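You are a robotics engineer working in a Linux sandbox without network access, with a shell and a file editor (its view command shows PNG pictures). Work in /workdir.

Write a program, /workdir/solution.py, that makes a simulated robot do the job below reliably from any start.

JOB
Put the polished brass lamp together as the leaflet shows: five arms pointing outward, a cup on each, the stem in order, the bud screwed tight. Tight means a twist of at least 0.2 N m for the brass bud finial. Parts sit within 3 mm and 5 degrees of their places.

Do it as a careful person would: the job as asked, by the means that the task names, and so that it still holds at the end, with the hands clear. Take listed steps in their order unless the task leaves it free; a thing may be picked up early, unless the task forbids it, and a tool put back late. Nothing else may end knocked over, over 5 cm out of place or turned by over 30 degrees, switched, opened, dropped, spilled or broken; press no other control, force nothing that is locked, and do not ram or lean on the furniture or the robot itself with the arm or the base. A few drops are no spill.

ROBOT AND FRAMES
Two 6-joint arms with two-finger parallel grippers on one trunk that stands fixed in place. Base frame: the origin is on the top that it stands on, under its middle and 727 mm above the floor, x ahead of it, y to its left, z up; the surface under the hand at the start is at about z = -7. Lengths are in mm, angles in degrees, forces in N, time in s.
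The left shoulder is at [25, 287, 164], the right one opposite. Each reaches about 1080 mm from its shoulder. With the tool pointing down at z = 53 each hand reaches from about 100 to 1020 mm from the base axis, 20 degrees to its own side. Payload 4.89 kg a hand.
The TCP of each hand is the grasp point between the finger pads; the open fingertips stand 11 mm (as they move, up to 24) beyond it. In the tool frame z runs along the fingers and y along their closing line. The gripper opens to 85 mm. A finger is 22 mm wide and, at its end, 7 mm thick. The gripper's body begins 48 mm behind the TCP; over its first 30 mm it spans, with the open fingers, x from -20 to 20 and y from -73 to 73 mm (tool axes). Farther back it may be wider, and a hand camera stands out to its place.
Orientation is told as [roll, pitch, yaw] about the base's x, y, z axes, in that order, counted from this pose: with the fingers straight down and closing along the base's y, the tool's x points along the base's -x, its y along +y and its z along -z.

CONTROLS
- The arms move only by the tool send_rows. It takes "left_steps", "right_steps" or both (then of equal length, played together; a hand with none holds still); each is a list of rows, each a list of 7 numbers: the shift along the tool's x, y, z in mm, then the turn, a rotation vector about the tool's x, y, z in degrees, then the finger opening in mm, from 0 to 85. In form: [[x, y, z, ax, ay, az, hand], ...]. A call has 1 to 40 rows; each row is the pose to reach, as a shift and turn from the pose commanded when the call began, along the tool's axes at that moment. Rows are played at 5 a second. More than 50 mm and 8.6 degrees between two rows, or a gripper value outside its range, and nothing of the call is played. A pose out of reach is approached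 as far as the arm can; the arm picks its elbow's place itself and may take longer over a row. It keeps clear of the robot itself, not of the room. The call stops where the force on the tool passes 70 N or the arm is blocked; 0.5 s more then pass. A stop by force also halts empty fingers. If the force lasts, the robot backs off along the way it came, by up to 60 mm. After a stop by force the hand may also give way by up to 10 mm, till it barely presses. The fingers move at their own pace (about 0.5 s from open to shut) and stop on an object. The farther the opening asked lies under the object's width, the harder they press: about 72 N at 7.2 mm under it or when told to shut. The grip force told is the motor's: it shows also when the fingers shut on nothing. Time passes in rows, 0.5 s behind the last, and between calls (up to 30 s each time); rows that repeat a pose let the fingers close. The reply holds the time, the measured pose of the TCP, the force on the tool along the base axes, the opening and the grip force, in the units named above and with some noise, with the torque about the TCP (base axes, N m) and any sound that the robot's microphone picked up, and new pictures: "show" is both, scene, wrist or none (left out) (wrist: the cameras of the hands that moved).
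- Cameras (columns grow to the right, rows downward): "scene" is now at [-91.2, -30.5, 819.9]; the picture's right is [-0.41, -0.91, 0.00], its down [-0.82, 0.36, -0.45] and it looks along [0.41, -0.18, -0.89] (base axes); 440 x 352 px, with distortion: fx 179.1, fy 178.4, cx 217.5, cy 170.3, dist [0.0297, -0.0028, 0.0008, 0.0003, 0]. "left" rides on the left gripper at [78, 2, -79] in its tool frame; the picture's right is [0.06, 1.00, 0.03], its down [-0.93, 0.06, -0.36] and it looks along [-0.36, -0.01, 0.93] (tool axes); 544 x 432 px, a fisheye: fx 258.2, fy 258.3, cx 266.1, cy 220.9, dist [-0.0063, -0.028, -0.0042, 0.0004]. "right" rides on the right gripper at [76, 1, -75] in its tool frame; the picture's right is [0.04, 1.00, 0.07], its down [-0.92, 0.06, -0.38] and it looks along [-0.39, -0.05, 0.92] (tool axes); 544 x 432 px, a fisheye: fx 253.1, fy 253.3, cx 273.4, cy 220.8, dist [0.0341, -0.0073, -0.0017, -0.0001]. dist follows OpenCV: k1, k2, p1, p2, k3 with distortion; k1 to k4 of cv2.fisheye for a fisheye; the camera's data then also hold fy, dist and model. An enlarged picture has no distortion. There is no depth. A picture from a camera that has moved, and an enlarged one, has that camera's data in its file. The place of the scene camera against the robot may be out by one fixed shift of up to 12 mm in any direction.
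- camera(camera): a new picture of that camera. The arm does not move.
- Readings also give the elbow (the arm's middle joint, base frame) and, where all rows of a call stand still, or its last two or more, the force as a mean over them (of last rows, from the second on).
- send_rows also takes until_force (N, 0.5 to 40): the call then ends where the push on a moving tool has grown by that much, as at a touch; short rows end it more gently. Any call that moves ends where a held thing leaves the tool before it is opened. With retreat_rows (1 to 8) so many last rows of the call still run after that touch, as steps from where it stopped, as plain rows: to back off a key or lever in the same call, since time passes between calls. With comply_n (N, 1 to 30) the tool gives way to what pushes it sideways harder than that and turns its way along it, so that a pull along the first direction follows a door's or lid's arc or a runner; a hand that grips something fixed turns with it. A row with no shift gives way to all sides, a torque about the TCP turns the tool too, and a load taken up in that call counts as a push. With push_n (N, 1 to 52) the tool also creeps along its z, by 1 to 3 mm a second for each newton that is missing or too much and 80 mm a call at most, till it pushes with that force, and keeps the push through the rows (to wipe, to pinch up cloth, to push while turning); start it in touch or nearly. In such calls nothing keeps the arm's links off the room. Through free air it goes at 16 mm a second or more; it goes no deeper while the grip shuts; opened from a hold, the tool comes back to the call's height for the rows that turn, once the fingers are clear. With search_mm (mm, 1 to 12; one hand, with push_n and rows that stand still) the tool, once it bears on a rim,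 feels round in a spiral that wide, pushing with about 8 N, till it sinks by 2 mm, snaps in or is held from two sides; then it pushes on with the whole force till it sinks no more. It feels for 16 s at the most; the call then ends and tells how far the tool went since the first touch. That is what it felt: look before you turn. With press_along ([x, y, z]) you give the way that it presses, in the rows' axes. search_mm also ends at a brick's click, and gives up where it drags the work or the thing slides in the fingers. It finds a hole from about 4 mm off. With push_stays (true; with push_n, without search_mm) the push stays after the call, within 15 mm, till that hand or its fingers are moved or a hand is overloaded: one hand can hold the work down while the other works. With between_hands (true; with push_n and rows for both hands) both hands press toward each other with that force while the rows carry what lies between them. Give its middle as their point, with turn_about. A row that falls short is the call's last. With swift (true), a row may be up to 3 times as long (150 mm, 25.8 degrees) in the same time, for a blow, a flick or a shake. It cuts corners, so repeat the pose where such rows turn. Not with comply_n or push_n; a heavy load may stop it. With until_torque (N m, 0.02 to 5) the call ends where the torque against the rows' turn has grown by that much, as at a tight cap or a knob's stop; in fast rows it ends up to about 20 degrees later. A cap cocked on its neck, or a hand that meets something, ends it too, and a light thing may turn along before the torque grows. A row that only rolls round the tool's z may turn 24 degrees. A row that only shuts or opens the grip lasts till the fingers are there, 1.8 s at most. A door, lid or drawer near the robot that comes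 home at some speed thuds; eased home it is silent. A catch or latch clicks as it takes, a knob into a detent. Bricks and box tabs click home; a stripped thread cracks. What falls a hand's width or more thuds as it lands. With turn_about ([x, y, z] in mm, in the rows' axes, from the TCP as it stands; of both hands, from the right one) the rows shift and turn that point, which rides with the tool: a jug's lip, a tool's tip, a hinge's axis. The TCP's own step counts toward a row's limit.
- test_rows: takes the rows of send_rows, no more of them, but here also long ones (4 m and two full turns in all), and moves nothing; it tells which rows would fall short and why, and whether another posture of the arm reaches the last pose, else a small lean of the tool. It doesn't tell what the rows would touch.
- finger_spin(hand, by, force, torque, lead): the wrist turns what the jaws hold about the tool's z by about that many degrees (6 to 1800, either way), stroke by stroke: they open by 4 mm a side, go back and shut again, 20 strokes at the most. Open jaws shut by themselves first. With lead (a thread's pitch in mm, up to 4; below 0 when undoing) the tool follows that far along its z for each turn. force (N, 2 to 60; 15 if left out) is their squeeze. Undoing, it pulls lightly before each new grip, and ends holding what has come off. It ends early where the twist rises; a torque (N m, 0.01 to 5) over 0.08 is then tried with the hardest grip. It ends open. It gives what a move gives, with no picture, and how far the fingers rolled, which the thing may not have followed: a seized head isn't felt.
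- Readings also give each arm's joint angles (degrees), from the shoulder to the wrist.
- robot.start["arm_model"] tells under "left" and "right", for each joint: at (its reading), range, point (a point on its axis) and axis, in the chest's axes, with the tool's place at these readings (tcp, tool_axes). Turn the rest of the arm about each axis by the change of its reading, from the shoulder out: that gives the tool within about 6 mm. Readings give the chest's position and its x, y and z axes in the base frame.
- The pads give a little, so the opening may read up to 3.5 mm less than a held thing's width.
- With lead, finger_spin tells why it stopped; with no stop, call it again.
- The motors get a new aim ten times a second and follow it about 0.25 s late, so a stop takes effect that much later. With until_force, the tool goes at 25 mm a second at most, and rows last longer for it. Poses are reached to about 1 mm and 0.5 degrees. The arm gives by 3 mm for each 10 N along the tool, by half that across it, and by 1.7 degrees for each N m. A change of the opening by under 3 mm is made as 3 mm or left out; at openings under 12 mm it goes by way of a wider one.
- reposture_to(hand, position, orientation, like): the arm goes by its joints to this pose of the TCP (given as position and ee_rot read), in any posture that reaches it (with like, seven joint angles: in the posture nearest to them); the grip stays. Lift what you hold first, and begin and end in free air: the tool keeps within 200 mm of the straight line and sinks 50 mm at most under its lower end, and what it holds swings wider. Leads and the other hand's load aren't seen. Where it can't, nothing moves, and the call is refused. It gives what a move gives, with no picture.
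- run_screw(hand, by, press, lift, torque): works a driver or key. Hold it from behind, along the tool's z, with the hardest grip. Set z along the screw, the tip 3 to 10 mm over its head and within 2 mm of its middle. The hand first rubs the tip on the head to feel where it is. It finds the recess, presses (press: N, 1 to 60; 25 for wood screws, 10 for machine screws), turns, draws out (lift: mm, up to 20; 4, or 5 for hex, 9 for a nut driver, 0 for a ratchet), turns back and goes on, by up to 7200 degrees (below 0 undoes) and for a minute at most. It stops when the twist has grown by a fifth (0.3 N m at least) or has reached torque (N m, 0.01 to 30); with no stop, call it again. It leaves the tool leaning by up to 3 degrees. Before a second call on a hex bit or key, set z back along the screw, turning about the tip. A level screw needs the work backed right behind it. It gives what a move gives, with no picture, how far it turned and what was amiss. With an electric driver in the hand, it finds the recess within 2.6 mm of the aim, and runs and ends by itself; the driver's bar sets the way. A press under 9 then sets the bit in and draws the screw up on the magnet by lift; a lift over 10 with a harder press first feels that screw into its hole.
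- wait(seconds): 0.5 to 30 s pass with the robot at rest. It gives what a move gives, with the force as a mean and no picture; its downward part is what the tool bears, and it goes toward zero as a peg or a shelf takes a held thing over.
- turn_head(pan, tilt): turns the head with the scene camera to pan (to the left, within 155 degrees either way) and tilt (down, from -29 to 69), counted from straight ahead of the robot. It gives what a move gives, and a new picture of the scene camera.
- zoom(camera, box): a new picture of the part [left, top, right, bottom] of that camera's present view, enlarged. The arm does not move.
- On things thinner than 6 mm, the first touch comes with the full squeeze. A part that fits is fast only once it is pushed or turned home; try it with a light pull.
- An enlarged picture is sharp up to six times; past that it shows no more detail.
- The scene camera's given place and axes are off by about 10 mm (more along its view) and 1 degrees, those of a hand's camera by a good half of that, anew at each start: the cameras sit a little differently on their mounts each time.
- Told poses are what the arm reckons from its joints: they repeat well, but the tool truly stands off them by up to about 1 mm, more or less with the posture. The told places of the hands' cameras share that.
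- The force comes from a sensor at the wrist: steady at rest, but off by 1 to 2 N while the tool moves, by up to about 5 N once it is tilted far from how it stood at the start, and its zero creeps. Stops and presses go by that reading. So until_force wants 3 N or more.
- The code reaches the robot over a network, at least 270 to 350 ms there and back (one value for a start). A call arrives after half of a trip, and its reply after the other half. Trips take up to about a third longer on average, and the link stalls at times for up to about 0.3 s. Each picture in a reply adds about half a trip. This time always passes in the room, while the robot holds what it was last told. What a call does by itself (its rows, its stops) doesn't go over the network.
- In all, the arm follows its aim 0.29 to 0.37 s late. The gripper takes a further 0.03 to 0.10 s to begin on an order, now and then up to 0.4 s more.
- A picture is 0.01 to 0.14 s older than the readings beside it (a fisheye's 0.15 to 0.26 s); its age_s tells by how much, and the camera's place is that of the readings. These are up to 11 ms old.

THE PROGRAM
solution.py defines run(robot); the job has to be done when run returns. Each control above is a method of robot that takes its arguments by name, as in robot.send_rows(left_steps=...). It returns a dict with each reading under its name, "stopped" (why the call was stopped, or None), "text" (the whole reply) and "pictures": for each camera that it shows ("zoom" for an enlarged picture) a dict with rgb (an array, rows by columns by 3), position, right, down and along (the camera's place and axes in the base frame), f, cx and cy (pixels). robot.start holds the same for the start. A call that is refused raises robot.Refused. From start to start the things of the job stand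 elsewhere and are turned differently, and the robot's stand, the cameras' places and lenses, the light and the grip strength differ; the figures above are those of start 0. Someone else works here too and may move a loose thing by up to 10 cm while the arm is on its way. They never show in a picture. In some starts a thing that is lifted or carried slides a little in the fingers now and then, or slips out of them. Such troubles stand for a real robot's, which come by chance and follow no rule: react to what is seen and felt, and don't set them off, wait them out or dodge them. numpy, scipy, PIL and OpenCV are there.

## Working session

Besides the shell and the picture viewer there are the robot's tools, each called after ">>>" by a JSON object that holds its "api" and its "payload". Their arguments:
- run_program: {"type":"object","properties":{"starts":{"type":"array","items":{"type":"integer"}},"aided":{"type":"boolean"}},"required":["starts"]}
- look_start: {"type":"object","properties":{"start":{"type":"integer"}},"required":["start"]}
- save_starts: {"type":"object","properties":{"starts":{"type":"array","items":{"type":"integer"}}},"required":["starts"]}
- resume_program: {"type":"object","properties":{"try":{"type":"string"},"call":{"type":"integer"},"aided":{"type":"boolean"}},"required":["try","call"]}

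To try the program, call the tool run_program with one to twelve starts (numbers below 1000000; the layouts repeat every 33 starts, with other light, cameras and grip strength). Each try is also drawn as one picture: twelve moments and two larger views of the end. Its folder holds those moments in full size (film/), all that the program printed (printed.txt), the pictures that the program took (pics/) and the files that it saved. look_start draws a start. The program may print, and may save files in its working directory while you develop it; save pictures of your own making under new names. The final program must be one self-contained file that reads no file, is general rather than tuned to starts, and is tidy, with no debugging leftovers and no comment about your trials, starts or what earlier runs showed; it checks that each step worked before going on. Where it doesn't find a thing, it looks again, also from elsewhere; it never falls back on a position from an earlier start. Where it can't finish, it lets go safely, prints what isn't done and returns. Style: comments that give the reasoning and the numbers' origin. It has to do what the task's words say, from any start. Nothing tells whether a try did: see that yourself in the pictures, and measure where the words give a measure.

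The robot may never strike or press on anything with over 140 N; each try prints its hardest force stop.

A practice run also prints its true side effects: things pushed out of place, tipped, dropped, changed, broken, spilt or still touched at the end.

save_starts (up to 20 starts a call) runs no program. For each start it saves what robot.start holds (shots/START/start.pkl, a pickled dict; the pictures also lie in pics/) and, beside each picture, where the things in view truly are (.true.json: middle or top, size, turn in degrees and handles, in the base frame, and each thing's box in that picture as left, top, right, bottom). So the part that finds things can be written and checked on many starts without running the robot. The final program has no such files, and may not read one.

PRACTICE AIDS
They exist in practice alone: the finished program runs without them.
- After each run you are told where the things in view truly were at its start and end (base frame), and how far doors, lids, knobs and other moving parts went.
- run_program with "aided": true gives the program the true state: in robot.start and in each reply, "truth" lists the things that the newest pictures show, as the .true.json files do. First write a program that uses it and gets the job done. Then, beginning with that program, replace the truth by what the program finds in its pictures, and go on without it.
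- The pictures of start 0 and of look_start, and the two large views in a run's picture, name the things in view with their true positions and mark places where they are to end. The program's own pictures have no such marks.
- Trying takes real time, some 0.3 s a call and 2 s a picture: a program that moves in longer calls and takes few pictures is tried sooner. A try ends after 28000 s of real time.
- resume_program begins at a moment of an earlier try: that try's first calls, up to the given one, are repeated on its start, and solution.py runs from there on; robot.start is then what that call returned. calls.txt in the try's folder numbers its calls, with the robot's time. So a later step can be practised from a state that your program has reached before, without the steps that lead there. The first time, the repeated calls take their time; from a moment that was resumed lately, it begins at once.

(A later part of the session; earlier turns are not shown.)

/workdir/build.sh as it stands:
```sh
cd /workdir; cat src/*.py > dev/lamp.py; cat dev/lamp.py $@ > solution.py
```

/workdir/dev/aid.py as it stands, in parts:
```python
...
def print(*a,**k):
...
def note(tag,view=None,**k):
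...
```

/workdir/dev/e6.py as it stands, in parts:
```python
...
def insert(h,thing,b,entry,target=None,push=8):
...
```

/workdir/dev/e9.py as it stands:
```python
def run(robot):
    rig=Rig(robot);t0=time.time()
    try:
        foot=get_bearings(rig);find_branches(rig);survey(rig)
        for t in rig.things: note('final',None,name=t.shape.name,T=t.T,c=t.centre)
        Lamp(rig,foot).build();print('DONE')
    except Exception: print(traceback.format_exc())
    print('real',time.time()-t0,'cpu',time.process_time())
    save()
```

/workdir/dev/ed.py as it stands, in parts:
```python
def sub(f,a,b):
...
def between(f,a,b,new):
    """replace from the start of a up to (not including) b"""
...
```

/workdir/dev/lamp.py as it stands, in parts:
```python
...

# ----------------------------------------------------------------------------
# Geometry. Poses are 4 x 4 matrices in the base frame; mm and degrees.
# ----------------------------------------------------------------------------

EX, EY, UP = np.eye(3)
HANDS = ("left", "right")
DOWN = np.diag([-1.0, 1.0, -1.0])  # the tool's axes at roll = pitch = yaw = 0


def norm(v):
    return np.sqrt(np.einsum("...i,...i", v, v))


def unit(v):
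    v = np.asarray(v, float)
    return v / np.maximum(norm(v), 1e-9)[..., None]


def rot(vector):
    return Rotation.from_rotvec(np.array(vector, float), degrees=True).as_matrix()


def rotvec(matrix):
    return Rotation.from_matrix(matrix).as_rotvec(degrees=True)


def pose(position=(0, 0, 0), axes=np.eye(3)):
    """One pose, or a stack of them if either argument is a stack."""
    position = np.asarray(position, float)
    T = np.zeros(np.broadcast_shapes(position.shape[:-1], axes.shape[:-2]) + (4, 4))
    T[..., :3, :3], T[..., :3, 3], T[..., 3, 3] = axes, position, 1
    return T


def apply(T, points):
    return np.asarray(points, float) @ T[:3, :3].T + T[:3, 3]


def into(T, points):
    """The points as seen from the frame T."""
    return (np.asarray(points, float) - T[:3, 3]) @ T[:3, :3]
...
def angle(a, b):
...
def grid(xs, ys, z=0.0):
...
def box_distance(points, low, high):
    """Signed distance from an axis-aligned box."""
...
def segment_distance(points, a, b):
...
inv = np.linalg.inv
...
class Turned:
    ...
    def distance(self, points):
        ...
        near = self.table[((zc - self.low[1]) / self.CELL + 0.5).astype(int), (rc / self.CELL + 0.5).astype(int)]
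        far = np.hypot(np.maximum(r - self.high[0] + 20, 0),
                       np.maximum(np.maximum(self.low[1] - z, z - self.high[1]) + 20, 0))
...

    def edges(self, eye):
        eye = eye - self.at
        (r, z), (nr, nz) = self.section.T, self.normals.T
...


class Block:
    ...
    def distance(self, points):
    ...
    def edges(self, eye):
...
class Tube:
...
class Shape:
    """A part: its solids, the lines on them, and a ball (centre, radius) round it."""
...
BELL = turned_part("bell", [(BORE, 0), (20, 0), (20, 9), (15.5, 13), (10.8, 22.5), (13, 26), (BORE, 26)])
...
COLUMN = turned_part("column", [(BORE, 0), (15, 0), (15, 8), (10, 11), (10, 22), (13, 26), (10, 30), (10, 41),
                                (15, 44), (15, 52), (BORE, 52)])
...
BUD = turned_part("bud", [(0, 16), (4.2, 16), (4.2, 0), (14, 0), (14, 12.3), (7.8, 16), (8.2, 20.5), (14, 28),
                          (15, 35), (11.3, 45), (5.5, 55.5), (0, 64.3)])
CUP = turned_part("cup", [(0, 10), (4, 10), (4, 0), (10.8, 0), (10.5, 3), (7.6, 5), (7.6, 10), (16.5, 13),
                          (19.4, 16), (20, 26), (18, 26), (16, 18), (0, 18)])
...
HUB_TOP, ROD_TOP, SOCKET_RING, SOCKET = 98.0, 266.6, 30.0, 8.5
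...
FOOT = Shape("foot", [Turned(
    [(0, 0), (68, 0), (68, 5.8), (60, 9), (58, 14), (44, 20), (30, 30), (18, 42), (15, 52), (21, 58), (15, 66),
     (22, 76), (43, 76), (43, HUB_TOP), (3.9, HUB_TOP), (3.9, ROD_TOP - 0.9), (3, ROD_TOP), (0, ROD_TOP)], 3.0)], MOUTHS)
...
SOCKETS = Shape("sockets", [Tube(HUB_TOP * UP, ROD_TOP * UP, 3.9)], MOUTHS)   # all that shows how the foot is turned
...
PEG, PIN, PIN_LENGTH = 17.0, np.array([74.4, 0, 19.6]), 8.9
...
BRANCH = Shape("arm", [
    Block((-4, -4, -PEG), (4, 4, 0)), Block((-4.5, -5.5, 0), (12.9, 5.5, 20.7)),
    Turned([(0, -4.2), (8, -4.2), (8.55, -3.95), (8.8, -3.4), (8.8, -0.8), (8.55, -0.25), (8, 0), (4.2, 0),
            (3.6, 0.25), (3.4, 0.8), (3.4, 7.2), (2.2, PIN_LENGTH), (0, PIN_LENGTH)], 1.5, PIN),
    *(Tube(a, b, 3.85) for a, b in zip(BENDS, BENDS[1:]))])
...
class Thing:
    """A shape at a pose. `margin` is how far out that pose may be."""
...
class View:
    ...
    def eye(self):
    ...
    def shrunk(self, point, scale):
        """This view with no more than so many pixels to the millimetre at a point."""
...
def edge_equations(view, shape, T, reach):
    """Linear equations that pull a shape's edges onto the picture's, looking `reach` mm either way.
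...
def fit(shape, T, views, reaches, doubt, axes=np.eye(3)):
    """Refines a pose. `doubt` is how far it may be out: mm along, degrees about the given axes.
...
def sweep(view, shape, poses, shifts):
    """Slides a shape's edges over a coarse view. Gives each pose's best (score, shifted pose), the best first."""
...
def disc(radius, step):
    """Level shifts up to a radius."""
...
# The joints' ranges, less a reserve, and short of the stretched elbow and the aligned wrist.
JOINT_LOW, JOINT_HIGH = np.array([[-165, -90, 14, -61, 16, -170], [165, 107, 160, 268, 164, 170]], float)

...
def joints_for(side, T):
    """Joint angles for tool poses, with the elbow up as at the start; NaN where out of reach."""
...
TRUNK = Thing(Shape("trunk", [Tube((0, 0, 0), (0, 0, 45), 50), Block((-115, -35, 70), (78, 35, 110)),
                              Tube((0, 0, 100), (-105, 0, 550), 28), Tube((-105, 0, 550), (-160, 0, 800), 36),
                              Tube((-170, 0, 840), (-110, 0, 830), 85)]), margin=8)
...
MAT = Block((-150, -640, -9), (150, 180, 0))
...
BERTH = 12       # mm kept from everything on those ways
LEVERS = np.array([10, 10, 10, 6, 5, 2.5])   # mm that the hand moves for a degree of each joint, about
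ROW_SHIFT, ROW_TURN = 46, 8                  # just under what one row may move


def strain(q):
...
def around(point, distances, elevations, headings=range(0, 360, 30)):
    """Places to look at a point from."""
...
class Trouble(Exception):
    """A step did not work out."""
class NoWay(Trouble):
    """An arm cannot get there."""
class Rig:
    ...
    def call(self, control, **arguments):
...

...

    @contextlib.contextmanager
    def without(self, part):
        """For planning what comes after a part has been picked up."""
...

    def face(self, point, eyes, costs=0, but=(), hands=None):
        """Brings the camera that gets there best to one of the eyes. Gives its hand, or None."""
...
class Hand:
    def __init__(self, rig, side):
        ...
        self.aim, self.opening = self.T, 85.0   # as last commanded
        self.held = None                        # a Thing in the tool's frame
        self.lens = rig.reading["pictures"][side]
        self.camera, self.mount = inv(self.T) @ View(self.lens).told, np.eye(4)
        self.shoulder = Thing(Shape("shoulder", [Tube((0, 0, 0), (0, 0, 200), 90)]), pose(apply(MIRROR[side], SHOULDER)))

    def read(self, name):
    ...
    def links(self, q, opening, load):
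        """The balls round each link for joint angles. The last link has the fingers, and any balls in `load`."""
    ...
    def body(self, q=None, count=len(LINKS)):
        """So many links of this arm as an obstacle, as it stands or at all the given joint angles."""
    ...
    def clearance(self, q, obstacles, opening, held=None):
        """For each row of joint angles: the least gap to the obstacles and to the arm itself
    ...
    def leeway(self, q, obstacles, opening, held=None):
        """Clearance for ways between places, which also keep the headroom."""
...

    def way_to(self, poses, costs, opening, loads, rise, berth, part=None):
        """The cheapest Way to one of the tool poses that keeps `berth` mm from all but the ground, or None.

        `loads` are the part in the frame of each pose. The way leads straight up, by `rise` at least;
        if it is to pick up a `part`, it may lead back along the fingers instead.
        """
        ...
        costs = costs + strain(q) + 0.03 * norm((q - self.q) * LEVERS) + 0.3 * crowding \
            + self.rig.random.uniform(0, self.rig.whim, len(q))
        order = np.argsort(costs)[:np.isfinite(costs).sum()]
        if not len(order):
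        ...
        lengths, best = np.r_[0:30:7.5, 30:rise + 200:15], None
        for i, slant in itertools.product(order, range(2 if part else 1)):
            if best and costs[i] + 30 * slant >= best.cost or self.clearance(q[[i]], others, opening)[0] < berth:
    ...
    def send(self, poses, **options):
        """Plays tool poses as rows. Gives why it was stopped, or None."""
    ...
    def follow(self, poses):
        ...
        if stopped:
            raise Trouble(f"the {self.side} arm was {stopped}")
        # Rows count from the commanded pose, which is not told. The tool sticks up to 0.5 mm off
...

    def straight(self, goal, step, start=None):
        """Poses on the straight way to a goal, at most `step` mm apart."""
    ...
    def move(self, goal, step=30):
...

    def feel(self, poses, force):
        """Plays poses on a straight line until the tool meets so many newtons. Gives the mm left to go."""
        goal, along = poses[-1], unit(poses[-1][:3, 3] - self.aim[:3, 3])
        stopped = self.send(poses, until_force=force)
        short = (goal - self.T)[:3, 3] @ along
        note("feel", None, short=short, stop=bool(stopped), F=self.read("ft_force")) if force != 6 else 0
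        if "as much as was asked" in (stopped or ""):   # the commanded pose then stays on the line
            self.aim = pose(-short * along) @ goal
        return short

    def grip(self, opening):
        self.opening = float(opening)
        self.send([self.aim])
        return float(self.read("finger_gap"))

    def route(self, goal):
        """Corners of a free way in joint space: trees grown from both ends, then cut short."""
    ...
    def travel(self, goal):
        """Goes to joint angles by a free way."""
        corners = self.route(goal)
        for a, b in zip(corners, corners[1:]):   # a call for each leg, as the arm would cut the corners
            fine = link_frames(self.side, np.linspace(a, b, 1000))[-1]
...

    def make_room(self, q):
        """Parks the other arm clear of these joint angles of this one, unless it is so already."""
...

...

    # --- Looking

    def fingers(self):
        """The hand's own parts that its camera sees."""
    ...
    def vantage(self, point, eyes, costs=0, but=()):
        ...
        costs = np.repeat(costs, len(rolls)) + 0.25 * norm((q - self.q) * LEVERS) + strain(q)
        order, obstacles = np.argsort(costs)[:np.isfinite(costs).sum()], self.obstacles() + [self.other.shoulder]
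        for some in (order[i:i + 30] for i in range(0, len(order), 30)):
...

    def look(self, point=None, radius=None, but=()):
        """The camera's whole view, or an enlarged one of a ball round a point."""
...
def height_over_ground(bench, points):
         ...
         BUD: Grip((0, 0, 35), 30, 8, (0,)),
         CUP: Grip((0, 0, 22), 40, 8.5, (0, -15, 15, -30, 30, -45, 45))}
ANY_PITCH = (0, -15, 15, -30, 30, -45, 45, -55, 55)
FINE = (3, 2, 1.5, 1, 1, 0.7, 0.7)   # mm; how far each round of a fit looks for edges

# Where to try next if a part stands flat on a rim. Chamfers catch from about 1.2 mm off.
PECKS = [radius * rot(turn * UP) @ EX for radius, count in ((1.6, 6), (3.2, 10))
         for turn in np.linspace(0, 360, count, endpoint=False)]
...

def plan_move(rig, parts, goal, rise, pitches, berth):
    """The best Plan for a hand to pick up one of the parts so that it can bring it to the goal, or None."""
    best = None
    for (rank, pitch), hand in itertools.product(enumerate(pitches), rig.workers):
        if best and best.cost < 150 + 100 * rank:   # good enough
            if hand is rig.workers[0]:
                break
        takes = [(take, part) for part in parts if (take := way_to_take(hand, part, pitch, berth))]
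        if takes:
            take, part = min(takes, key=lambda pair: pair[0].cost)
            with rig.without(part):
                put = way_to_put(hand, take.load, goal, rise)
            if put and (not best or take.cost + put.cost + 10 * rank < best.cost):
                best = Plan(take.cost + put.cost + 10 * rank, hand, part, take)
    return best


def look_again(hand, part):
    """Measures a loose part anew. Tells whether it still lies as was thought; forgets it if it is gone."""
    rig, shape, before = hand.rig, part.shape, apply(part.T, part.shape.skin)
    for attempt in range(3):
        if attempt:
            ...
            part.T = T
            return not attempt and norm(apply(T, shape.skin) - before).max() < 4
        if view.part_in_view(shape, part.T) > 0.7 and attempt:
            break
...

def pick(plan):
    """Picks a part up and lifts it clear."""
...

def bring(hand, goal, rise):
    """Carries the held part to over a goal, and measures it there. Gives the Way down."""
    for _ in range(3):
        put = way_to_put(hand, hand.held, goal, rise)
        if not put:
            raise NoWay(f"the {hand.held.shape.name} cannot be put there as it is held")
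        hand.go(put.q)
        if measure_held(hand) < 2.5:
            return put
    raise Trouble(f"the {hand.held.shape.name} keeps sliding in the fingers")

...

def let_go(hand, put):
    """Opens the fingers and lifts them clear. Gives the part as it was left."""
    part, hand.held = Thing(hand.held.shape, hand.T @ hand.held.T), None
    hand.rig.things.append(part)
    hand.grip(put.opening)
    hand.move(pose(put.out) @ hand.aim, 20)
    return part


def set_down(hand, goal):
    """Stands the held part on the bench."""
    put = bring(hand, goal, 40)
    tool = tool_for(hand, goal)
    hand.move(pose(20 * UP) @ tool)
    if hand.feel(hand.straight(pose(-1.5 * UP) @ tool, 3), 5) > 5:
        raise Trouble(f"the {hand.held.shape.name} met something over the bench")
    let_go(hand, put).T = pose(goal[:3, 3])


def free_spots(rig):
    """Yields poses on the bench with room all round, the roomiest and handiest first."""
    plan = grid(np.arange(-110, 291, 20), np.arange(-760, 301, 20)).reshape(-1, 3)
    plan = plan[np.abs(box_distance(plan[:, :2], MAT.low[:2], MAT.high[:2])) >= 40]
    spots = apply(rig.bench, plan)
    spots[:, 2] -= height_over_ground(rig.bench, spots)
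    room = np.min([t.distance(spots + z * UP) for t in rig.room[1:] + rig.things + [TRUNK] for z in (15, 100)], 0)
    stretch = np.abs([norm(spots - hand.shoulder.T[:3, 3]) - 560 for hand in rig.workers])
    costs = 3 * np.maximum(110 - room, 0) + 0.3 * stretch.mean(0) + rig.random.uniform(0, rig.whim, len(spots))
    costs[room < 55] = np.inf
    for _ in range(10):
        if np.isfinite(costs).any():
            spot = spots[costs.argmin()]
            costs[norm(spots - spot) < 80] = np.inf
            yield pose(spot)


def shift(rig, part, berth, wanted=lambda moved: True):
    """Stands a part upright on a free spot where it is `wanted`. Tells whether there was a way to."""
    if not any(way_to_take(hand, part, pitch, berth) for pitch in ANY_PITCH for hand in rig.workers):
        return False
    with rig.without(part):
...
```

View /workdir/runs/016_start2/film.png

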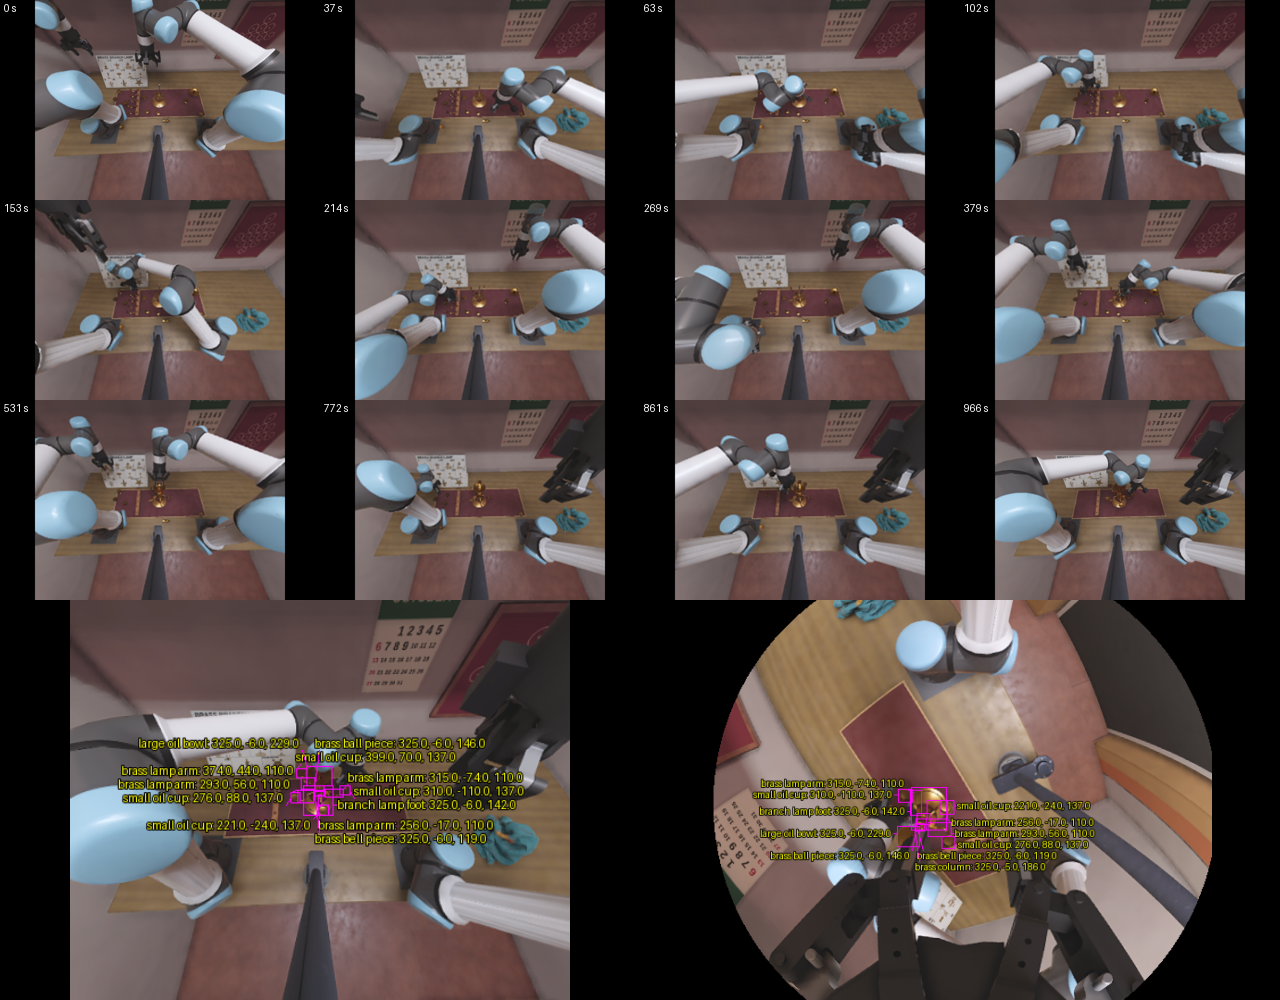

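```bash
cd /workdir && python3 - <<'E'
import sys; sys.path.insert(0,'dev')
from ed import *
sub(3,'[[-165, -90, 14, -61, 16, -170], [165, 107, 160, 268, 164, 170]]','[[-165, -90, 14, -61, 16, -170], [165, 107, 156, 268, 164, 170]]')
sub(4,'for i, slant in itertools.product(order, range(2 if part else 1)):','for i, slant in itertools.product(order, range(2 if part and part.shape is not BRANCH else 1)):')
sub(4,'if it is to pick up a `part`, it may lead back along the fingers instead.','if it is to pick up a `part` that sits in no hole, it may lead back along the fingers instead.')
between(4,'    def feel(self, poses, force):','    def grip(self','''    def feel(self, poses, force):
        """Plays poses on a straight line until the tool meets so many newtons. Gives the mm left to go."""
        goal, along = poses[-1], unit(poses[-1][:3, 3] - self.aim[:3, 3])
        stopped = self.send(poses, until_force=force)
        short = (goal - self.T)[:3, 3] @ along
        if "as much as was asked" in (stopped or ""):   # the commanded pose then stays on the line
            self.aim = pose(-short * along) @ goal
        elif not stopped and short > 2 + GIVE * force:
            self.aim = self.T
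            raise Trouble(f"the {self.side} arm fell short")
        return short

''')
sub(4,'''ROW_SHIFT, ROW_TURN = 46, 8                  # just under what one row may move
''','''ROW_SHIFT, ROW_TURN = 46, 8                  # just under what one row may move
GIVE = 0.3                                   # mm that the arm yields to a newton along the tool
''')
between(4,'    def make_room(self, q):','    # --- Looking','''    def park(self, shape, gap):
        """Moves this arm well away from a shape, unless it is `gap` mm clear of it already."""
        def room(q):
            return self.clearance(q, [Thing(shape, margin=150)], self.opening, self.held)[0] + 140

        if room(self.q[None])[0] > gap:
            return
        # The tool points down throughout; the arm is more or less folded and turned aside.
        folds = (0, 95), (-15, 112), (-30, 125), (-45, 110), (-45, 140), (-60, 125), (-20, 60), (0, 30), (20, 50)
        parks = np.array([(pan, lift, elbow, lift + elbow, 90, 0)
                          for pan in range(-150, 151, 15) for lift, elbow in folds], float)
        obstacles = self.obstacles() + [self.other.body()]
        parks = parks[np.minimum(self.leeway(parks, obstacles, self.opening, self.held), room(parks)) > BERTH]
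        parks = parks[self.can_swing(parks)]
        if not len(parks):
            raise NoWay(f"the {self.side} arm cannot make room")
        costs = 0.1 * norm((parks - self.q) * LEVERS) - room(parks) + self.rig.whims(len(parks))
        self.travel(parks[costs.argmin()])

    def go(self, q):
        """Has the other arm make room for a row of joint angles, and goes to the last of them."""
        self.other.park(self.body(np.array([q[0], q[len(q) // 2], q[-1]])).shape, 35)
        self.travel(q[-1])

''')
sub(4,'''    def way_to(self, poses''','''    def can_swing(self, q):
        """For each row of joint angles: whether the shoulder, which stands far out, can turn that far."""
        pans = np.arange(JOINT_LOW[0], JOINT_HIGH[0], 3)
        rows = self.links(np.outer(pans, np.eye(6)[0]), 85, [])[0]
        gaps = np.min([(t.distance(rows[..., :3]) - rows[..., 3]).min(1) for t in self.obstacles()], 0)
        barred = pans[gaps < min(BERTH, np.interp(self.q[0], pans, gaps) - 3)]
        return ~np.any((q[:, :1] - barred) * (self.q[0] - barred) < 0, 1)

    def way_to(self, poses''')
sub(4,'''            + self.rig.random.uniform(0, self.rig.whim, len(q))
        order =''','''            + self.rig.whims(len(q))
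        costs[~self.can_swing(q)] = np.inf
        order =''')
sub(4,'''        order, obstacles = np.argsort(costs)''','''        costs[~self.can_swing(q)] = np.inf
        order, obstacles = np.argsort(costs)''')
sub(4,'''    @contextlib.contextmanager
    def without''','''    def whims(self, count):
        return self.random.uniform(0, self.whim, count)

    @contextlib.contextmanager
    def without''')
sub(4,'''            raise Trouble(f"the {self.side} arm was {stopped}")''','''            raise Trouble(f"the {self.side} arm {stopped}")''')

between(6,'''         CUP: Grip((0, 0, 22), 40''','FINE = (3,','''         CUP: Grip((0, 0, 22), 40, 8.5, (0, -15, 15, -30, 30, -45, 45)),
         FOOT: Grip((0, 0, 235), 8, 18, (0,))}
TO_STAND = (0, -15, 15, -30, 30, -45, 45, -55, 55, 65, 75)            # pitches for standing a part on the bench
TO_LAY = (90, -90, 70, -70, 110, -110, 50, -50, 135, -135, 125, -125)   # and for laying it on its side
''')
between(6,'def plan_move(rig','def look_again','''def plan_move(rig, parts, goal, rise, pitches, berth):
    """The best Plan for a hand to pick up one of the parts so that it can bring it to the goal, or None."""
    plans = []
    for rank, pitch in enumerate(pitches):
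        for hand in rig.workers:
            takes = [(take, part) for part in parts if (take := way_to_take(hand, part, pitch, berth))]
            if takes:
                take, part = min(takes, key=lambda pair: pair[0].cost)
                with rig.without(part):
                    if put := way_to_put(hand, take.load, goal, rise):
                        plans.append(Plan(take.cost + put.cost + 10 * rank, hand, part, take))
        if any(plan.cost < 250 + 100 * rank for plan in plans):   # good enough
            break
    return min(plans, key=lambda plan: plan.cost, default=None)


''')
between(6,'def pick(plan):','def bring(','''def close_on(hand, part, tool, load):
    """Feels its way down to a tool pose and shuts the fingers on the part there."""
    name, width, opening = part.shape.name, GRIPS[part.shape].width, hand.opening
    if hand.feel(hand.straight(tool, 5), 7) > 3:
        raise Trouble(f"the fingers met something over the {name}")
    load = Thing(part.shape, inv(hand.T) @ tool @ load.T)
    gap = hand.grip(0)
    note("gripped", None, gap=gap, F=hand.read("ft_force"), off=(inv(tool) @ hand.T)[:3, 3])
    if abs(gap - width) > 3:
        hand.grip(opening)
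        raise Trouble(f"the fingers shut to {gap:.0f} mm, which is not the {name}'s width")
    hand.rig.things.remove(part)
    hand.held = load


def pick(plan):
    """Picks a part up and lifts it clear."""
    _, hand, part, take = plan
    note("pick", None, side=hand.side, part=part.shape.name, T=take.T, out=take.out, cost=plan.cost)
    grasp = inv(part.T) @ take.T
    hand.opening = take.opening
    hand.go(take.q)
    look_again(hand, part)
    tool = part.T @ grasp
    if norm((tool - take.T)[:3, 3]) > 4 or angle(tool[:3, :3].T, take.T[:3, :3].T).max() > 6:
        raise Trouble(f"the {part.shape.name} lies otherwise than was thought")
    hand.go(take.q)   # the look may have taken it away
    hand.way_out = pose(take.out) @ tool
    hand.move(hand.way_out)
    close_on(hand, part, tool, take.load)
    hand.withdraw()


def measure_held(hand):
    """Measures how the part sits in the fingers. Gives how far that is from what was thought, in mm."""
    held, tool = hand.held, hand.T
    shape, axes, thought = held.shape, tool[:3, :3], tool @ held.T
    centre, pinch = apply(thought, [shape.centre, GRIPS[shape].point])
    view = hand.look(centre, shape.radius + 15, [held])
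    # The pads leave it free only to slide along them and to swing about the closing line.
    swung = pose(pinch, rot(np.outer(np.arange(-60, 61, 4), axes[:, 1]))) @ pose(-pinch) @ thought
    slides = sweep(view.shrunk(centre, 1.2), shape, swung, disc(20, 1) @ axes.T[[0, 2, 1]])
    fits = [fit(shape, T, [view], FINE[1:], (1, 0.5, 1, 1, 3, 1), axes) for _, T in [(0, thought)] + slides[:3]]
    T, support = max(fits, key=lambda f: share(f[1]) + 0.05 * (f is fits[0]))
    note("held", view, best=(shape.name, T), moved=(apply(T, shape.centre) - centre) @ axes, turn=rotvec(T[:3, :3] @ thought[:3, :3].T) @ axes, share=share(support), plain=share(fits[0][1]), gap=hand.read("finger_gap"))
    before, held.T = apply(held.T, shape.skin), inv(tool) @ T
    return norm(apply(held.T, shape.skin) - before).max()


''')
between(6,'def let_go(hand, put):',None,'''def let_go(hand, put):
    """Opens the fingers and lifts them clear. Gives the part as it was left."""
    part, hand.held = Thing(hand.held.shape, hand.T @ hand.held.T), None
    hand.rig.things.append(part)
    hand.grip(put.opening)
    return part


def set_down(hand, goal):
    """Puts the held part on the bench, turned anyhow about the vertical."""
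    put = bring(hand, goal, 40)
    goal = put.T @ put.load.T
    tool = tool_for(hand, goal)
    hand.move(pose(put.out) @ tool)
    if hand.feel(hand.straight(pose(-1.5 * UP) @ tool, 4), 5) > 6:
        raise Trouble(f"the {hand.held.shape.name} met something over the bench")
    let_go(hand, put).T = goal
    hand.withdraw()


def free_spots(rig, shape, tilt):
    """Poses on the bench, with room all round, for a part tilted so far: the roomiest and handiest first."""
    plan = grid(np.arange(-110, 291, 20), np.arange(-760, 301, 20)).reshape(-1, 3)
    plan = plan[np.abs(box_distance(plan[:, :2], MAT.low[:2], MAT.high[:2])) >= 40]
    spots = apply(rig.bench, plan)
    spots[:, 2] -= height_over_ground(rig.bench, spots)
    room = np.min([t.distance(spots + z * UP) - 50 * (t.shape is FOOT)   # the branches will stand out over it
                   for t in rig.room[1:] + rig.things + [TRUNK] for z in (15, 100)], 0)
    stretch = np.abs([norm(spots - hand.shoulder.T[:3, 3]) - 560 for hand in rig.workers])
    costs = 3 * np.maximum(110 - room, 0) + 0.3 * stretch.mean(0) + rig.whims(len(spots))
    costs[room < 55] = np.inf
    attitude, poses = rot(tilt * EY), []
    while len(poses) < 8 and np.isfinite(costs).any():
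        spot = spots[costs.argmin()]
        costs[norm(spots - spot) < 90] = np.inf
        poses.append(pose(spot - (shape.skin @ attitude[2]).min() * UP, attitude))
    return poses


def shift(rig, part, berth, tilt=0, wanted=lambda moved: True):
    """Moves a part to a free spot where it is `wanted`, upright or tilted. Tells whether there was a way to."""
    pitches = [pitch for pitch in (TO_LAY if tilt else TO_STAND)
               if any(way_to_take(hand, part, pitch, berth) for hand in rig.workers)]
    with rig.without(part):
        spots = free_spots(rig, part.shape, tilt) if pitches else []
    for spot in spots:
        plan = plan_move(rig, [part], spot, 40, pitches, berth)
        with rig.without(part):
            good = plan and wanted(Thing(part.shape, spot))
        if good:
            pick(plan)
            set_down(plan.hand, spot)
            return True
    return False


def lay_elsewhere(rig, part, berth):
    """Lays a part that isn't upright on its side on a free spot, from where it can be stood up."""
    tilt = angle(part.axis, UP)
    if tilt < 30 or tilt > 150 and part.shape in TWO_ENDED:
        return False
    return shift(rig, part, berth, tilt if tilt < 130 else 90)


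def put_aside(hand):
    """Frees a hand: sets what it holds down upright, or else as it hangs."""
    for tilt in (0, angle((hand.T @ hand.held.T)[:3, 2], UP)):
        for spot in free_spots(hand.rig, hand.held.shape, tilt):
            if way_to_put(hand, hand.held, spot, 40):
                return set_down(hand, spot)
    raise NoWay(f"there is no place to put the {hand.held.shape.name} down")


def fetch(lamp, shape, goal, rise):
    """Gets a part of this shape into a hand, held so that it can go to the goal. Gives that hand.

    A part that cannot be taken so where it lies is first moved to a free spot;
    if it cannot be taken at all, its neighbours are.
    """
    rig = lamp.rig
    for berth in (3, 3, 3, 3, 1, 1, 1):
        def direct(*parts):
            return plan_move(rig, parts, goal, rise, GRIPS[shape].pitches, berth)

        # Those nearest to the lamp come first, as it grows over them.
        parts = sorted(lamp.loose(shape), key=lambda part: norm((part.T - lamp.foot.T)[:2, 3]))
        if not parts:
            raise Trouble(f"no loose {shape.name} can be found")
        for some in [[part] for part in parts] if shape is BRANCH else [parts]:
            if plan := direct(*some):
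                pick(plan)
                return plan.hand
        movable = lamp.loose(*STEM, BUD, CUP)
        own = [part for part in parts if part in movable]
        if not (any(shift(rig, part, berth, 0, direct) for part in own)
                or any(lay_elsewhere(rig, part, berth) for part in own)):
            neighbours = sorted(movable, key=lambda t: t.distance(parts[0].centre))
            any(shift(rig, t, berth) or lay_elsewhere(rig, t, berth)
                for t in neighbours if t not in parts and t.distance(parts[0].centre) < 90)
    raise Trouble(f"the {shape.name} cannot be got at")


def lower_onto(hand, seat, entry, rests):
    """Lowers the held part to its seat; its guide (socket, rod or pin) begins `entry` mm higher.

    Where it meets the rim, it is lifted and tried a little aside: sliding it about on the rim
    would drag the lamp, which moves at about 5 N. If it `rests` on the seat, that has to be felt.
    """
    home, up, offset, pecks = tool_for(hand, seat), seat[:3, 2], np.zeros(3), iter(PECKS)
    name, end = hand.held.shape.name, -3.5 * rests

    def over(height):
        return pose(offset + height * up) @ home

    height = entry + 4
    hand.move(over(height), 20)
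    free = hand.read("ft_force")
    for _ in range(len(PECKS)):
        if height > entry - 4:
            height = hand.feel(hand.straight(over(max(entry - 7, end)), 1.5), 6) + max(entry - 7, end)
        if height < entry - 4:   # on the guide, where a firmer push overcomes any binding
            height = hand.feel(hand.straight(over(end), 4), 16) + end
        push = (hand.read("ft_force") - free) * (1, 1, 0)
        note("peck", None, height=height, entry=entry, offset=offset, F=hand.read("ft_force") - free, at=(hand.T - over(height))[:2, 3])
        if rests and height < end + 0.6:
            raise Trouble(f"the {name} missed its seat")
        if height < 2:
            return hand.move(over(height))   # takes the push off
        if norm(push) > 0.8:   # a chamfer or the guide's flank shows the way
            offset = offset + 0.6 * unit(push)
        elif height > entry - 3:
            offset = next(pecks)
        hand.move(pose((height + 2.5 - (hand.aim - home)[:3, 3] @ up) * up) @ hand.aim)
        height += 2.5
        hand.move(over(height))
    raise Trouble(f"the {name} does not go down to its seat")
''')
sub(6,'''    """Opens the fingers and lifts them clear. Gives the part as it was left."""''','''    """Opens the fingers. Gives the part as it was left."""''')
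between(6,'def look_again(hand, part):','    for attempt in range(3):','''def look_again(hand, part):
    """Measures a loose part anew, from elsewhere if need be. Forgets it if it is gone."""
    rig, shape = hand.rig, part.shape
''')
sub(6,'''            return not attempt and norm(apply(T, shape.skin) - before).max() < 4
''','''            return
''')
sub(6,'''        put = way_to_put(hand, hand.held, goal, rise)
        if not put:''','''        put = way_to_put(hand, Thing(hand.held.shape, hand.held.T), goal, rise)
        if not put:''')
sub(6,'''        if measure_held(hand) < 2.5:
''','''        if measure_held(hand) < 2.5:
            hand.way_out = hand.aim
''')
sub(6,'''((1.6, 6), (3.2, 10))''','''((1.8, 6), (3.4, 6))''')
sub(4,'''        self.held = None                        # a Thing in the tool's frame
''','''        self.held = None                        # a Thing in the tool's frame
        self.way_out = None                     # while the tool is down among things: the pose that it came from
''')
sub(4,'''    def grip(self''','''    def withdraw(self):
        """Feels its way back into free air, unless it is there."""
        goal, self.way_out = self.way_out, None
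        if goal is not None and norm(way := (goal - self.aim)[:3, 3]) > 5:
            if norm(way[:2]) < 8:   # straight up, off any guide
                way[:2] = 0
            if self.feel(self.straight(pose(way) @ self.aim, 5), 15) > 8:
                raise Trouble(f"the {self.side} hand caught on something")

    def grip(self''')
sub(4,'''        corners = self.route(goal)
''','''        if norm((goal - self.q) * LEVERS) < 3:
            return
        corners, self.way_out = self.route(goal), None
''')
open('src/70_lamp.py','w').write('''

# ----------------------------------------------------------------------------
# The lamp.
# ----------------------------------------------------------------------------

SAG = 1.5        # degrees that a branch droops, by the play of its peg
THREAD = 6.8     # mm that the bud stands over its seat before it is turned
LEAD = 1.25      # mm a turn: an M8 thread
TIGHT = 0.35     # N m: well over the 0.2 asked for, yet too little to turn the lamp on the mat
# mm over its seat at which a part is let go. The bell and the column slide the rest, since the
# fingers would meet the branches with the one, and the palm would meet the rod with the other.
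SLIDE = {BELL: 22, COLUMN: 7}
ELBOW_ROOM = 370   # mm from a shoulder's axis to the rod: the shoulder sweeps 230, the cups stand out 125


class Lamp:
    """The foot and the parts that are on it, by the number of their step."""

    STEPS = 5 * [BRANCH] + [*STEM, BUD] + 5 * [CUP]   # in the leaflet's order
    FIRST_CUP = STEPS.index(CUP)

    def __init__(self, rig, foot):
        self.rig, self.foot, self.parts = rig, foot, {}
        # Sockets that face the rack are filled last, as their branches would hang over those still in it.
        self.turns = sorted(range(0, 360, 72), key=lambda turn: foot.T[:3, :3] @ rot(turn * UP)[:, 0] @ rig.bench[:3, 1])

    def loose(self, *shapes):
        return [t for t in self.rig.things if t.shape in shapes and t not in self.parts.values()]

    def seat(self, step):
        """The pose of a step's part when it is home, and how far above that its guide begins."""
        shape = self.STEPS[step]
        if shape is BRANCH:
            return self.foot.T @ pose(axes=rot(self.turns[step] * UP)) @ pose((SOCKET_RING, 0, HUB_TOP)), PEG
        if shape is CUP:
            return self.parts[step - self.FIRST_CUP].T @ pose(PIN), PIN_LENGTH
        height = HUB_TOP + sum(below.height for below in self.STEPS[5:step])
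        return self.foot.T @ pose(height * UP), ROD_TOP - height

    def move_to(self, T):
        """Notes that the foot, with all that is on it, stands at a pose."""
        change = T @ inv(self.foot.T)
        for thing in [self.foot, *self.parts.values()]:
            thing.T = change @ thing.T

    def find_again(self):
        """Finds the whole lamp anew, in case it was moved or turned."""
        rig, foot, own = self.rig, self.foot, [self.foot, *self.parts.values()]
        marks = [(SOCKETS, np.eye(4))] + [(t.shape, inv(foot.T) @ t.T) for t in own if t.shape in (BRANCH, CUP)]

        def support(T):
            return sum(edge_equations(view, shape, T @ at, 1.5)[3].sum() for shape, at in marks)

        for _ in range(4):
            hub = apply(foot.T, 80 * UP)
            eyes = around(hub, [330, 400], [40, 50])
            if hand := rig.face(hub, eyes, rig.random.uniform(0, 150, len(eyes)), own):
                T, seen = fit_foot(hand.look(hub, 190, own), [foot.T], 115, (10, 10, 0.3, 0, 0, 0))
                if seen > 0.45:
                    view = hand.look(apply(T, 80 * UP), 120 if self.parts else 80, own)
                    turns = sorted(range(-180, 180, 2), key=abs)
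                    supports = np.array([support(T @ pose(axes=rot(turn * UP))) for turn in turns])
                    T = T @ pose(axes=rot(turns[np.argmax(supports > 0.97 * supports.max())] * UP))
                    T, _ = fit(FOOT, T, [view], FINE, (2, 2, 0.1, 0, 0, 1))
                    note("refound", view, best=("foot", T), moved=(T - foot.T)[:3, 3], share=seen)
                    return self.move_to(T)
        raise Trouble("the lamp cannot be found again")

    def give_room(self):
        """Moves the bare foot along the mat if it stands so near a shoulder that the arm cannot work round it."""
        rig, foot = self.rig, self.foot

        def elbow_room(places):
            return np.min([norm((places - hand.shoulder.T[:3, 3])[..., :2]) for hand in rig.hands], 0)

        here = foot.T[:3, 3]
        if elbow_room(here) > ELBOW_ROOM - 60:   # it then bars only a narrow part of that arm's swing
            return
        spots = apply(rig.bench, grid(np.arange(-80, 81, 10), np.arange(-570, -159, 10)).reshape(-1, 3))
        spots = spots[elbow_room(spots) > ELBOW_ROOM]
        others = np.vstack([apply(t.T, t.shape.skin) for t in rig.things if t is not foot]) * (1, 1, 0) + here * UP
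        spots = [spot for spot in spots if segment_distance(others, here, spot).min() > 80]
        spots.sort(key=lambda spot: norm(spot - here) + 3 * max(150 - norm(others - spot).min(), 0))
        for spot, hand in itertools.product(spots[:20], rig.workers):
            take = way_to_take(hand, foot, 0, 3)
            if not take:
                continue
            # It is carried just clear of the mat, where a slip would do no harm.
            lifted, there = pose(12 * UP) @ take.T, pose(spot - here)
            path = [take.T, *hand.straight(there @ lifted, 10, lifted), pose(take.out) @ there @ take.T]
            q = joints_for(hand.side, np.array(path))
            if np.isnan(q).any() or hand.clearance(q, hand.obstacles(foot), take.opening)[0].min() < BERTH:
                continue
            hand.opening = take.opening
            hand.go([q[-1], q[0], take.q[-1]])
            self.measure(hand, 0)
            hand.way_out = hand.aim
            close_on(hand, foot, take.T, take.load)
            try:
                hand.move(lifted, 3)
                note("lifted", None, F=hand.read("ft_force"), z=(hand.T - take.T)[2, 3])
                hand.move(there @ lifted, 6)
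                hand.feel(hand.straight(pose(-UP) @ there @ take.T, 2), 30)
            finally:
                foot.T, hand.held = pose((hand.T - take.T)[:3, 3] * (1, 1, 0)) @ foot.T, None
                rig.things.append(foot)
                hand.grip(85)
                hand.way_out = pose(take.out) @ hand.aim
            hand.withdraw()
            return self.find_again()

    def measure(self, hand, step):
        """Measures the place for a step's part from where the hand is."""
        foot = self.foot
        if self.STEPS[step] is CUP:
            branch = self.parts[step - self.FIRST_CUP]
            view = hand.look(apply(branch.T, PIN - 15 * EX), 40, [branch])
            T, support = fit(BRANCH, branch.T, [view], FINE, (1.5, 1.5, 0.2, 1, 1, 2))
            note("pin", view, best=("arm", T), moved=apply(T, PIN) - apply(branch.T, PIN), share=share(support), n=len(support))
            if share(support) > 0.45:
                branch.T = T
                return
        else:
            view = hand.look(apply(foot.T, 80 * UP), 80, [foot])
            T, support = fit(FOOT, foot.T, [view], FINE, (2, 2, 0.1, 0, 0, 2 * (step < 5)))
            note("lamp", view, best=("foot", T), moved=(T - foot.T)[:3, 3], share=share(support), n=len(support))
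            if share(support) > 0.55:
                return self.move_to(T)
        if len(support) > 30:   # else it is merely hidden from here
            self.find_again()
            raise Trouble("the lamp did not stand as was thought")

    def screw(self, hand):
        """Turns the held bud down until the wrist feels it tight."""
        bud, top = hand.T @ hand.held.T, hand.T[2, 3]
        for _ in range(6):   # a call ends after about a minute, or three turns
            reply = self.rig.call("finger_spin", hand=hand.side, by=1800, force=15, torque=TIGHT, lead=LEAD)
            hand.aim, sunk = hand.T, top - hand.T[2, 3]
            note("spin", None, sunk=sunk, text=[l for l in reply["text"].split("\\n") if "rolled" in l or "strokes" in l])
            if reply["stopped"] or sunk > THREAD + 3:
                break
        hand.held = Thing(BUD, inv(hand.T) @ pose(-THREAD * UP) @ bud)

    def is_seated(self, hand, part):
        """Whether a part is seen in its place, from where the hand is or else from elsewhere."""
        for _ in range(3):
            view = hand.look(part.centre, part.shape.radius + 15, [part])
            T, support = fit(part.shape, part.T, [view], FINE, (1, 1, 1, 2, 2, 2))
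            note("placed", view, best=(part.shape.name, T), moved=(T - part.T)[:3, 3], share=share(support), n=len(support))
            if share(support) > 0.5 and norm((T - part.T)[:3, 3]) < 3 and angle(T[:3, 2], part.axis) < 5:
                return True
            eyes = around(part.centre, [260], [30, 45])
            hand = self.rig.face(part.centre, eyes, self.rig.random.uniform(0, 150, len(eyes)), [part]) or hand
        return False

    def put_on(self, step):
        rig, shape, (seat, entry) = self.rig, self.STEPS[step], self.seat(step)
        short = THREAD if shape is BUD else SLIDE.get(shape, 0)
        goal, rise = seat @ pose(short * UP), entry - short + 28
        hand = next((hand for hand in rig.hands if hand.held), None) or fetch(self, shape, goal, rise)
        put = bring(hand, goal, rise)
        self.measure(hand, step)
        seat = self.seat(step)[0]
        lower_onto(hand, seat @ pose(short * UP), entry - short, shape not in SLIDE)
        if shape is BUD:
            self.screw(hand)
        part = self.parts[step] = let_go(hand, put)
        part.T = seat @ pose(axes=rot(SAG * (shape is BRANCH) * EY))
        hand.withdraw()
        if not self.is_seated(hand, part):
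            print("NOT SEATED", step)

    def persist(self, job, shape=None):
        """Does a job, and after trouble tries it other ways. A part of this shape may stay in hand between tries."""
        rig = self.rig
        for attempt in range(8):
            rig.whim = 60 * attempt
            try:
                for hand in rig.hands:
                    hand.withdraw()
                    if hand.held and (hand.held.shape is not shape or attempt % 3 == 0 and shape is not BRANCH):
                        put_aside(hand)
                if rig.lost_at is not None or shape and not self.loose(shape) and not any(h.held for h in rig.hands):
                    survey(rig, rig.lost_at)
                    rig.lost_at = None
                return job()
            except Trouble as trouble:
                print(f"Trouble: {trouble}.")
        raise Trouble("it failed too often")

    def build(self):
        self.persist(self.give_room)
        for step, shape in enumerate(self.STEPS):
            self.persist(lambda: self.put_on(step), shape)
        whole = Shape("lamp", [Tube(self.foot.T[:3, 3], apply(self.foot.T, 200 * UP), 125)])
        for hand in self.rig.hands:
            with contextlib.suppress(Trouble):
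                hand.park(whole, 100)
''')
E
cat > dev/m3.py <<'E'
# kinematic mock of the whole build with perfect perception
from replay import *
import lamp as M
def run1(n,verbose=False):
    rig=rig_true(n);m=rig.robot;ev=[]
    spot=free_spots(rig,BUD,88)[3];rig.things.append(Thing(BUD,pose(spot[:3,3],rot(n*77.*UP)@spot[:3,:3])))
    def nt(tag,view=None,**k):
        if tag=='pick': ev.append(k['side'][0]+k['part'][:3]+'%d'%(180-angle(k['T'][:3,2],UP)+.5)+('!%d'%k['cost'] if k['cost']>600 else ''))
        if tag=='lifted': ev.append('FOOT')
    M.note=nt;M.look_again=lambda h,p:None;M.measure_held=lambda h:0;M.print=lambda s:ev.append('<'+s+'>')
    if not hasattr(M,'_c'): M._c=M.close_on
    def co(hand,part,tool,load): m.width=GRIPS[part.shape].width;M._c(hand,part,tool,load)
    M.close_on=co;M.lower_onto=lambda h,seat,e,r:h.move(tool_for(h,seat))
    Lamp.measure=lambda *a:None;Lamp.screw=lambda *a:None;Lamp.is_seated=lambda *a:True;Lamp.find_again=lambda s:ev.append(str(into(rig.bench,s.foot.T[:3,3])[:2].round()))
    if n%33 in(6,11): rig.workers=rig.hands[:1]
    t0=time.time();L=Lamp(rig,rig.foot)
    try: L.build();r='ok'
    except Trouble as e: r='FAIL'
    picks=len([e for e in ev if e[0] in 'lr'])
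    print(n,r,picks,'%.0fs'%(time.time()-t0),' '.join(ev if verbose or r!='ok' else [e for e in ev if e[0] not in 'lr' or '!' in e]),flush=True)
for n in sys.argv[2:]: run1(int(n),sys.argv[1]=='v')
E
sh build.sh dev/aid.py dev/e9.py; export OMP_NUM_THREADS=1 OPENBLAS_NUM_THREADS=1; (python3 dev/m3.py v 6 21 > /tmp/a.txt 2>&1 &  python3 dev/m3.py v 11 30 7 > /tmp/b.txt 2>&1; wait); cat /tmp/a.txt /tmp/b.txt
```

```text
6 FAIL 8 100s larm25 <Trouble: no free way for the left arm.> larm25 <Trouble: no free way for the left arm.> larm19 <Trouble: no free way for the left arm.> larm33 <Trouble: no free way for the left arm.> larm19 <Trouble: no free way for the left arm.> larm33 <Trouble: no free way for the left arm.> larm33!668 <Trouble: no free way for the left arm.> larm25 <Trouble: no free way for the left arm.>
21 ok 17 23s rarm18 rarm18 rarm24 larm24 larm18 rbel53 rbal38 rcol0 lbow0 rcol0 rbud58 rbud0 rcup0 rcup0 rcup0 rcup15 rcup15
11 FAIL 14 128s larm24 larm24 larm24 larm18 larm24 lbel15 lbel38 <Trouble: no free way for the right arm.> lbel38 <Trouble: no free way for the right arm.> lbel38 <Trouble: no free way for the right arm.> lbel38 <Trouble: no free way for the right arm.> lbel38 <Trouble: no free way for the right arm.> lbel38 <Trouble: no free way for the right arm.> lbel38 <Trouble: no free way for the right arm.> lbel38 <Trouble: no free way for the right arm.>
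30 ok 18 19s larm18 rarm25 rarm18 larm18 larm18 lbel38 lbal38 rcol20 rbow15 lcol15 rbud2 rbud13 rbud0 rcup0 rcup0 rcup0 lcup0 lcup30
7 ok 17 20s rarm18 larm24 larm24 larm24 larm24 lbel38 lbal38 lcol20 rbow0 lcol30 rbud13 rbud0 rcup0 lcup0 lcup0 rcup0 lcup30
```

```bash
cd /workdir && cat > dev/t20.py <<'E'
from replay import *
rig=rig_true(6);foot=rig.foot;h=rig.hands[0]
def why(h,q,but=(),op=24): return [(t.shape.name,c) for t in h.obstacles(*but)+[h.other.body()] if (c:=round(float(h.clearance(q,[t],op)[0].min()),1))<min(15,h.clearance(q,[],op)[0].min()-.1)],'self',h.clearance(q,[],op)[0].min().round(),'low',h.clearance(q,[],op)[1].min().round()
print(h.q,why(h,h.q[None]))
P=grasps(FOOT,foot.T,0);q=joints_for('left',P);print(q[::4].round(),h.can_swing(q)[::4]);print([why(h,x[None],[foot]) for x in q[::6] if not np.isnan(x[0])])
rig=rig_true(11);h=rig.hands[1];print(h.q,why(h,h.q[None]),h.T[:3,3],h.other.q)
E
python3 dev/t20.py
```

```text
[-88.8  -5.1  95.9  90.7  90.  -88.8] ([('foot', 6.6)], 'self', np.float64(60.0), 'low', np.float64(314.0))
[[ -61.  -48.  133.   85.   90.   -0.]
 [ -61.  -48.  133.   85.   90.   60.]
 [ -61.  -48.  133.   85.   90.  120.]
 [  nan   nan   nan   nan   nan   nan]
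 [ -61.  -48.  133.   85.   90. -120.]
 [ -61.  -48.  133.   85.   90.  -60.]] [ True  True  True  True  True  True]
[([], 'self', np.float64(60.0), 'low', np.float64(217.0)), ([], 'self', np.float64(60.0), 'low', np.float64(217.0)), ([], 'self', np.float64(60.0), 'low', np.float64(217.0))]
[33.6 12.8 78.2 91.  90.  33.6] ([('walls', 4.5), ('brackets', 10.7)], 'self', np.float64(60.0), 'low', np.float64(300.0)) [474.4  15.7 329.8] [-45.7 -24.5 115.1  90.7  89.9 -45.7]
```

```bash
cd /workdir && python3 - <<'E'
import sys; sys.path.insert(0,'dev')
from ed import *
between(1,'''        far = np.hypot(np.maximum(r - self.high[0]''','''    def edges(self, eye):
        eye = eye - self.at''','''        # Beyond the table, which ends 20 mm from the solid, this is a close lower bound.
        beyond = np.hypot(r - rc, z - zc)
        return np.where(beyond > 0, np.sqrt(near ** 2 + beyond * (beyond + 40)), near)

''')
E
sh build.sh dev/aid.py dev/e9.py; sed -i 's/^    picks=len/    if r!="ok": pickle.dump(([h.q for h in rig.hands],DBG),open(f"\/tmp\/fail{n}.pkl","wb"));print(DBG[-1:])\n    picks=len/' dev/m3.py
python3 - <<'E'
s=open('/workdir/dev/m3.py').read()
s=s.replace("def run1(","""DBG=[];_route=Hand.route
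def why(h,q,but=(),op=24): return [(t.shape.name,c) for t in h.obstacles(*but)+[h.other.body()] if (c:=round(float(h.clearance(q,[t],op)[0].min()),1))<min(15,h.clearance(q,[],op)[0].min()-.1)],'self',int(h.clearance(q,[],op)[0].min()),'low',int(h.clearance(q,[],op)[1].min())
def route(h,goal):
    try: return _route(h,goal)
    except NoWay:
        DBG.append((h.side,h.q.round(),why(h,h.q[None]),goal.round(),why(h,goal[None]),'other',h.other.q.round()));raise
Hand.route=route
def run1(""",1)
open('/workdir/dev/m3.py','w').write(s)
E
export OMP_NUM_THREADS=1 OPENBLAS_NUM_THREADS=1; (python3 dev/m3.py v 6 > /tmp/a.txt 2>&1 &  python3 dev/m3.py v 11 > /tmp/b.txt 2>&1; wait); cat /tmp/a.txt /tmp/b.txt
```

```text
[]
6 FAIL 2 28s larm25 lbel15 <Trouble: the arm cannot be got at.> <Trouble: the arm cannot be got at.> <Trouble: the arm cannot be got at.> <Trouble: the arm cannot be got at.> <Trouble: the arm cannot be got at.> <Trouble: the arm cannot be got at.> <Trouble: the arm cannot be got at.> <Trouble: the arm cannot be got at.>
[('right', array([34., 13., 78., 91., 90., 34.]), ([('walls', 4.5), ('brackets', 10.7)], 'self', 60, 'low', 299), array([120.,   0.,  30.,  30.,  90.,   0.]), ([], 'self', 60, 'low', 593), 'other', array([ -1.,   9., 122., 141.,  79., -48.]))]
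11 FAIL 14 124s larm24 larm24 larm24 larm18 larm24 lbel15 lbel38 <Trouble: no free way for the right arm.> lbel38 <Trouble: no free way for the right arm.> lbel38 <Trouble: no free way for the right arm.> lbel38 <Trouble: no free way for the right arm.> lbel38 <Trouble: no free way for the right arm.> lbel38 <Trouble: no free way for the right arm.> lbel38 <Trouble: no free way for the right arm.> lbel38 <Trouble: no free way for the right arm.>
```

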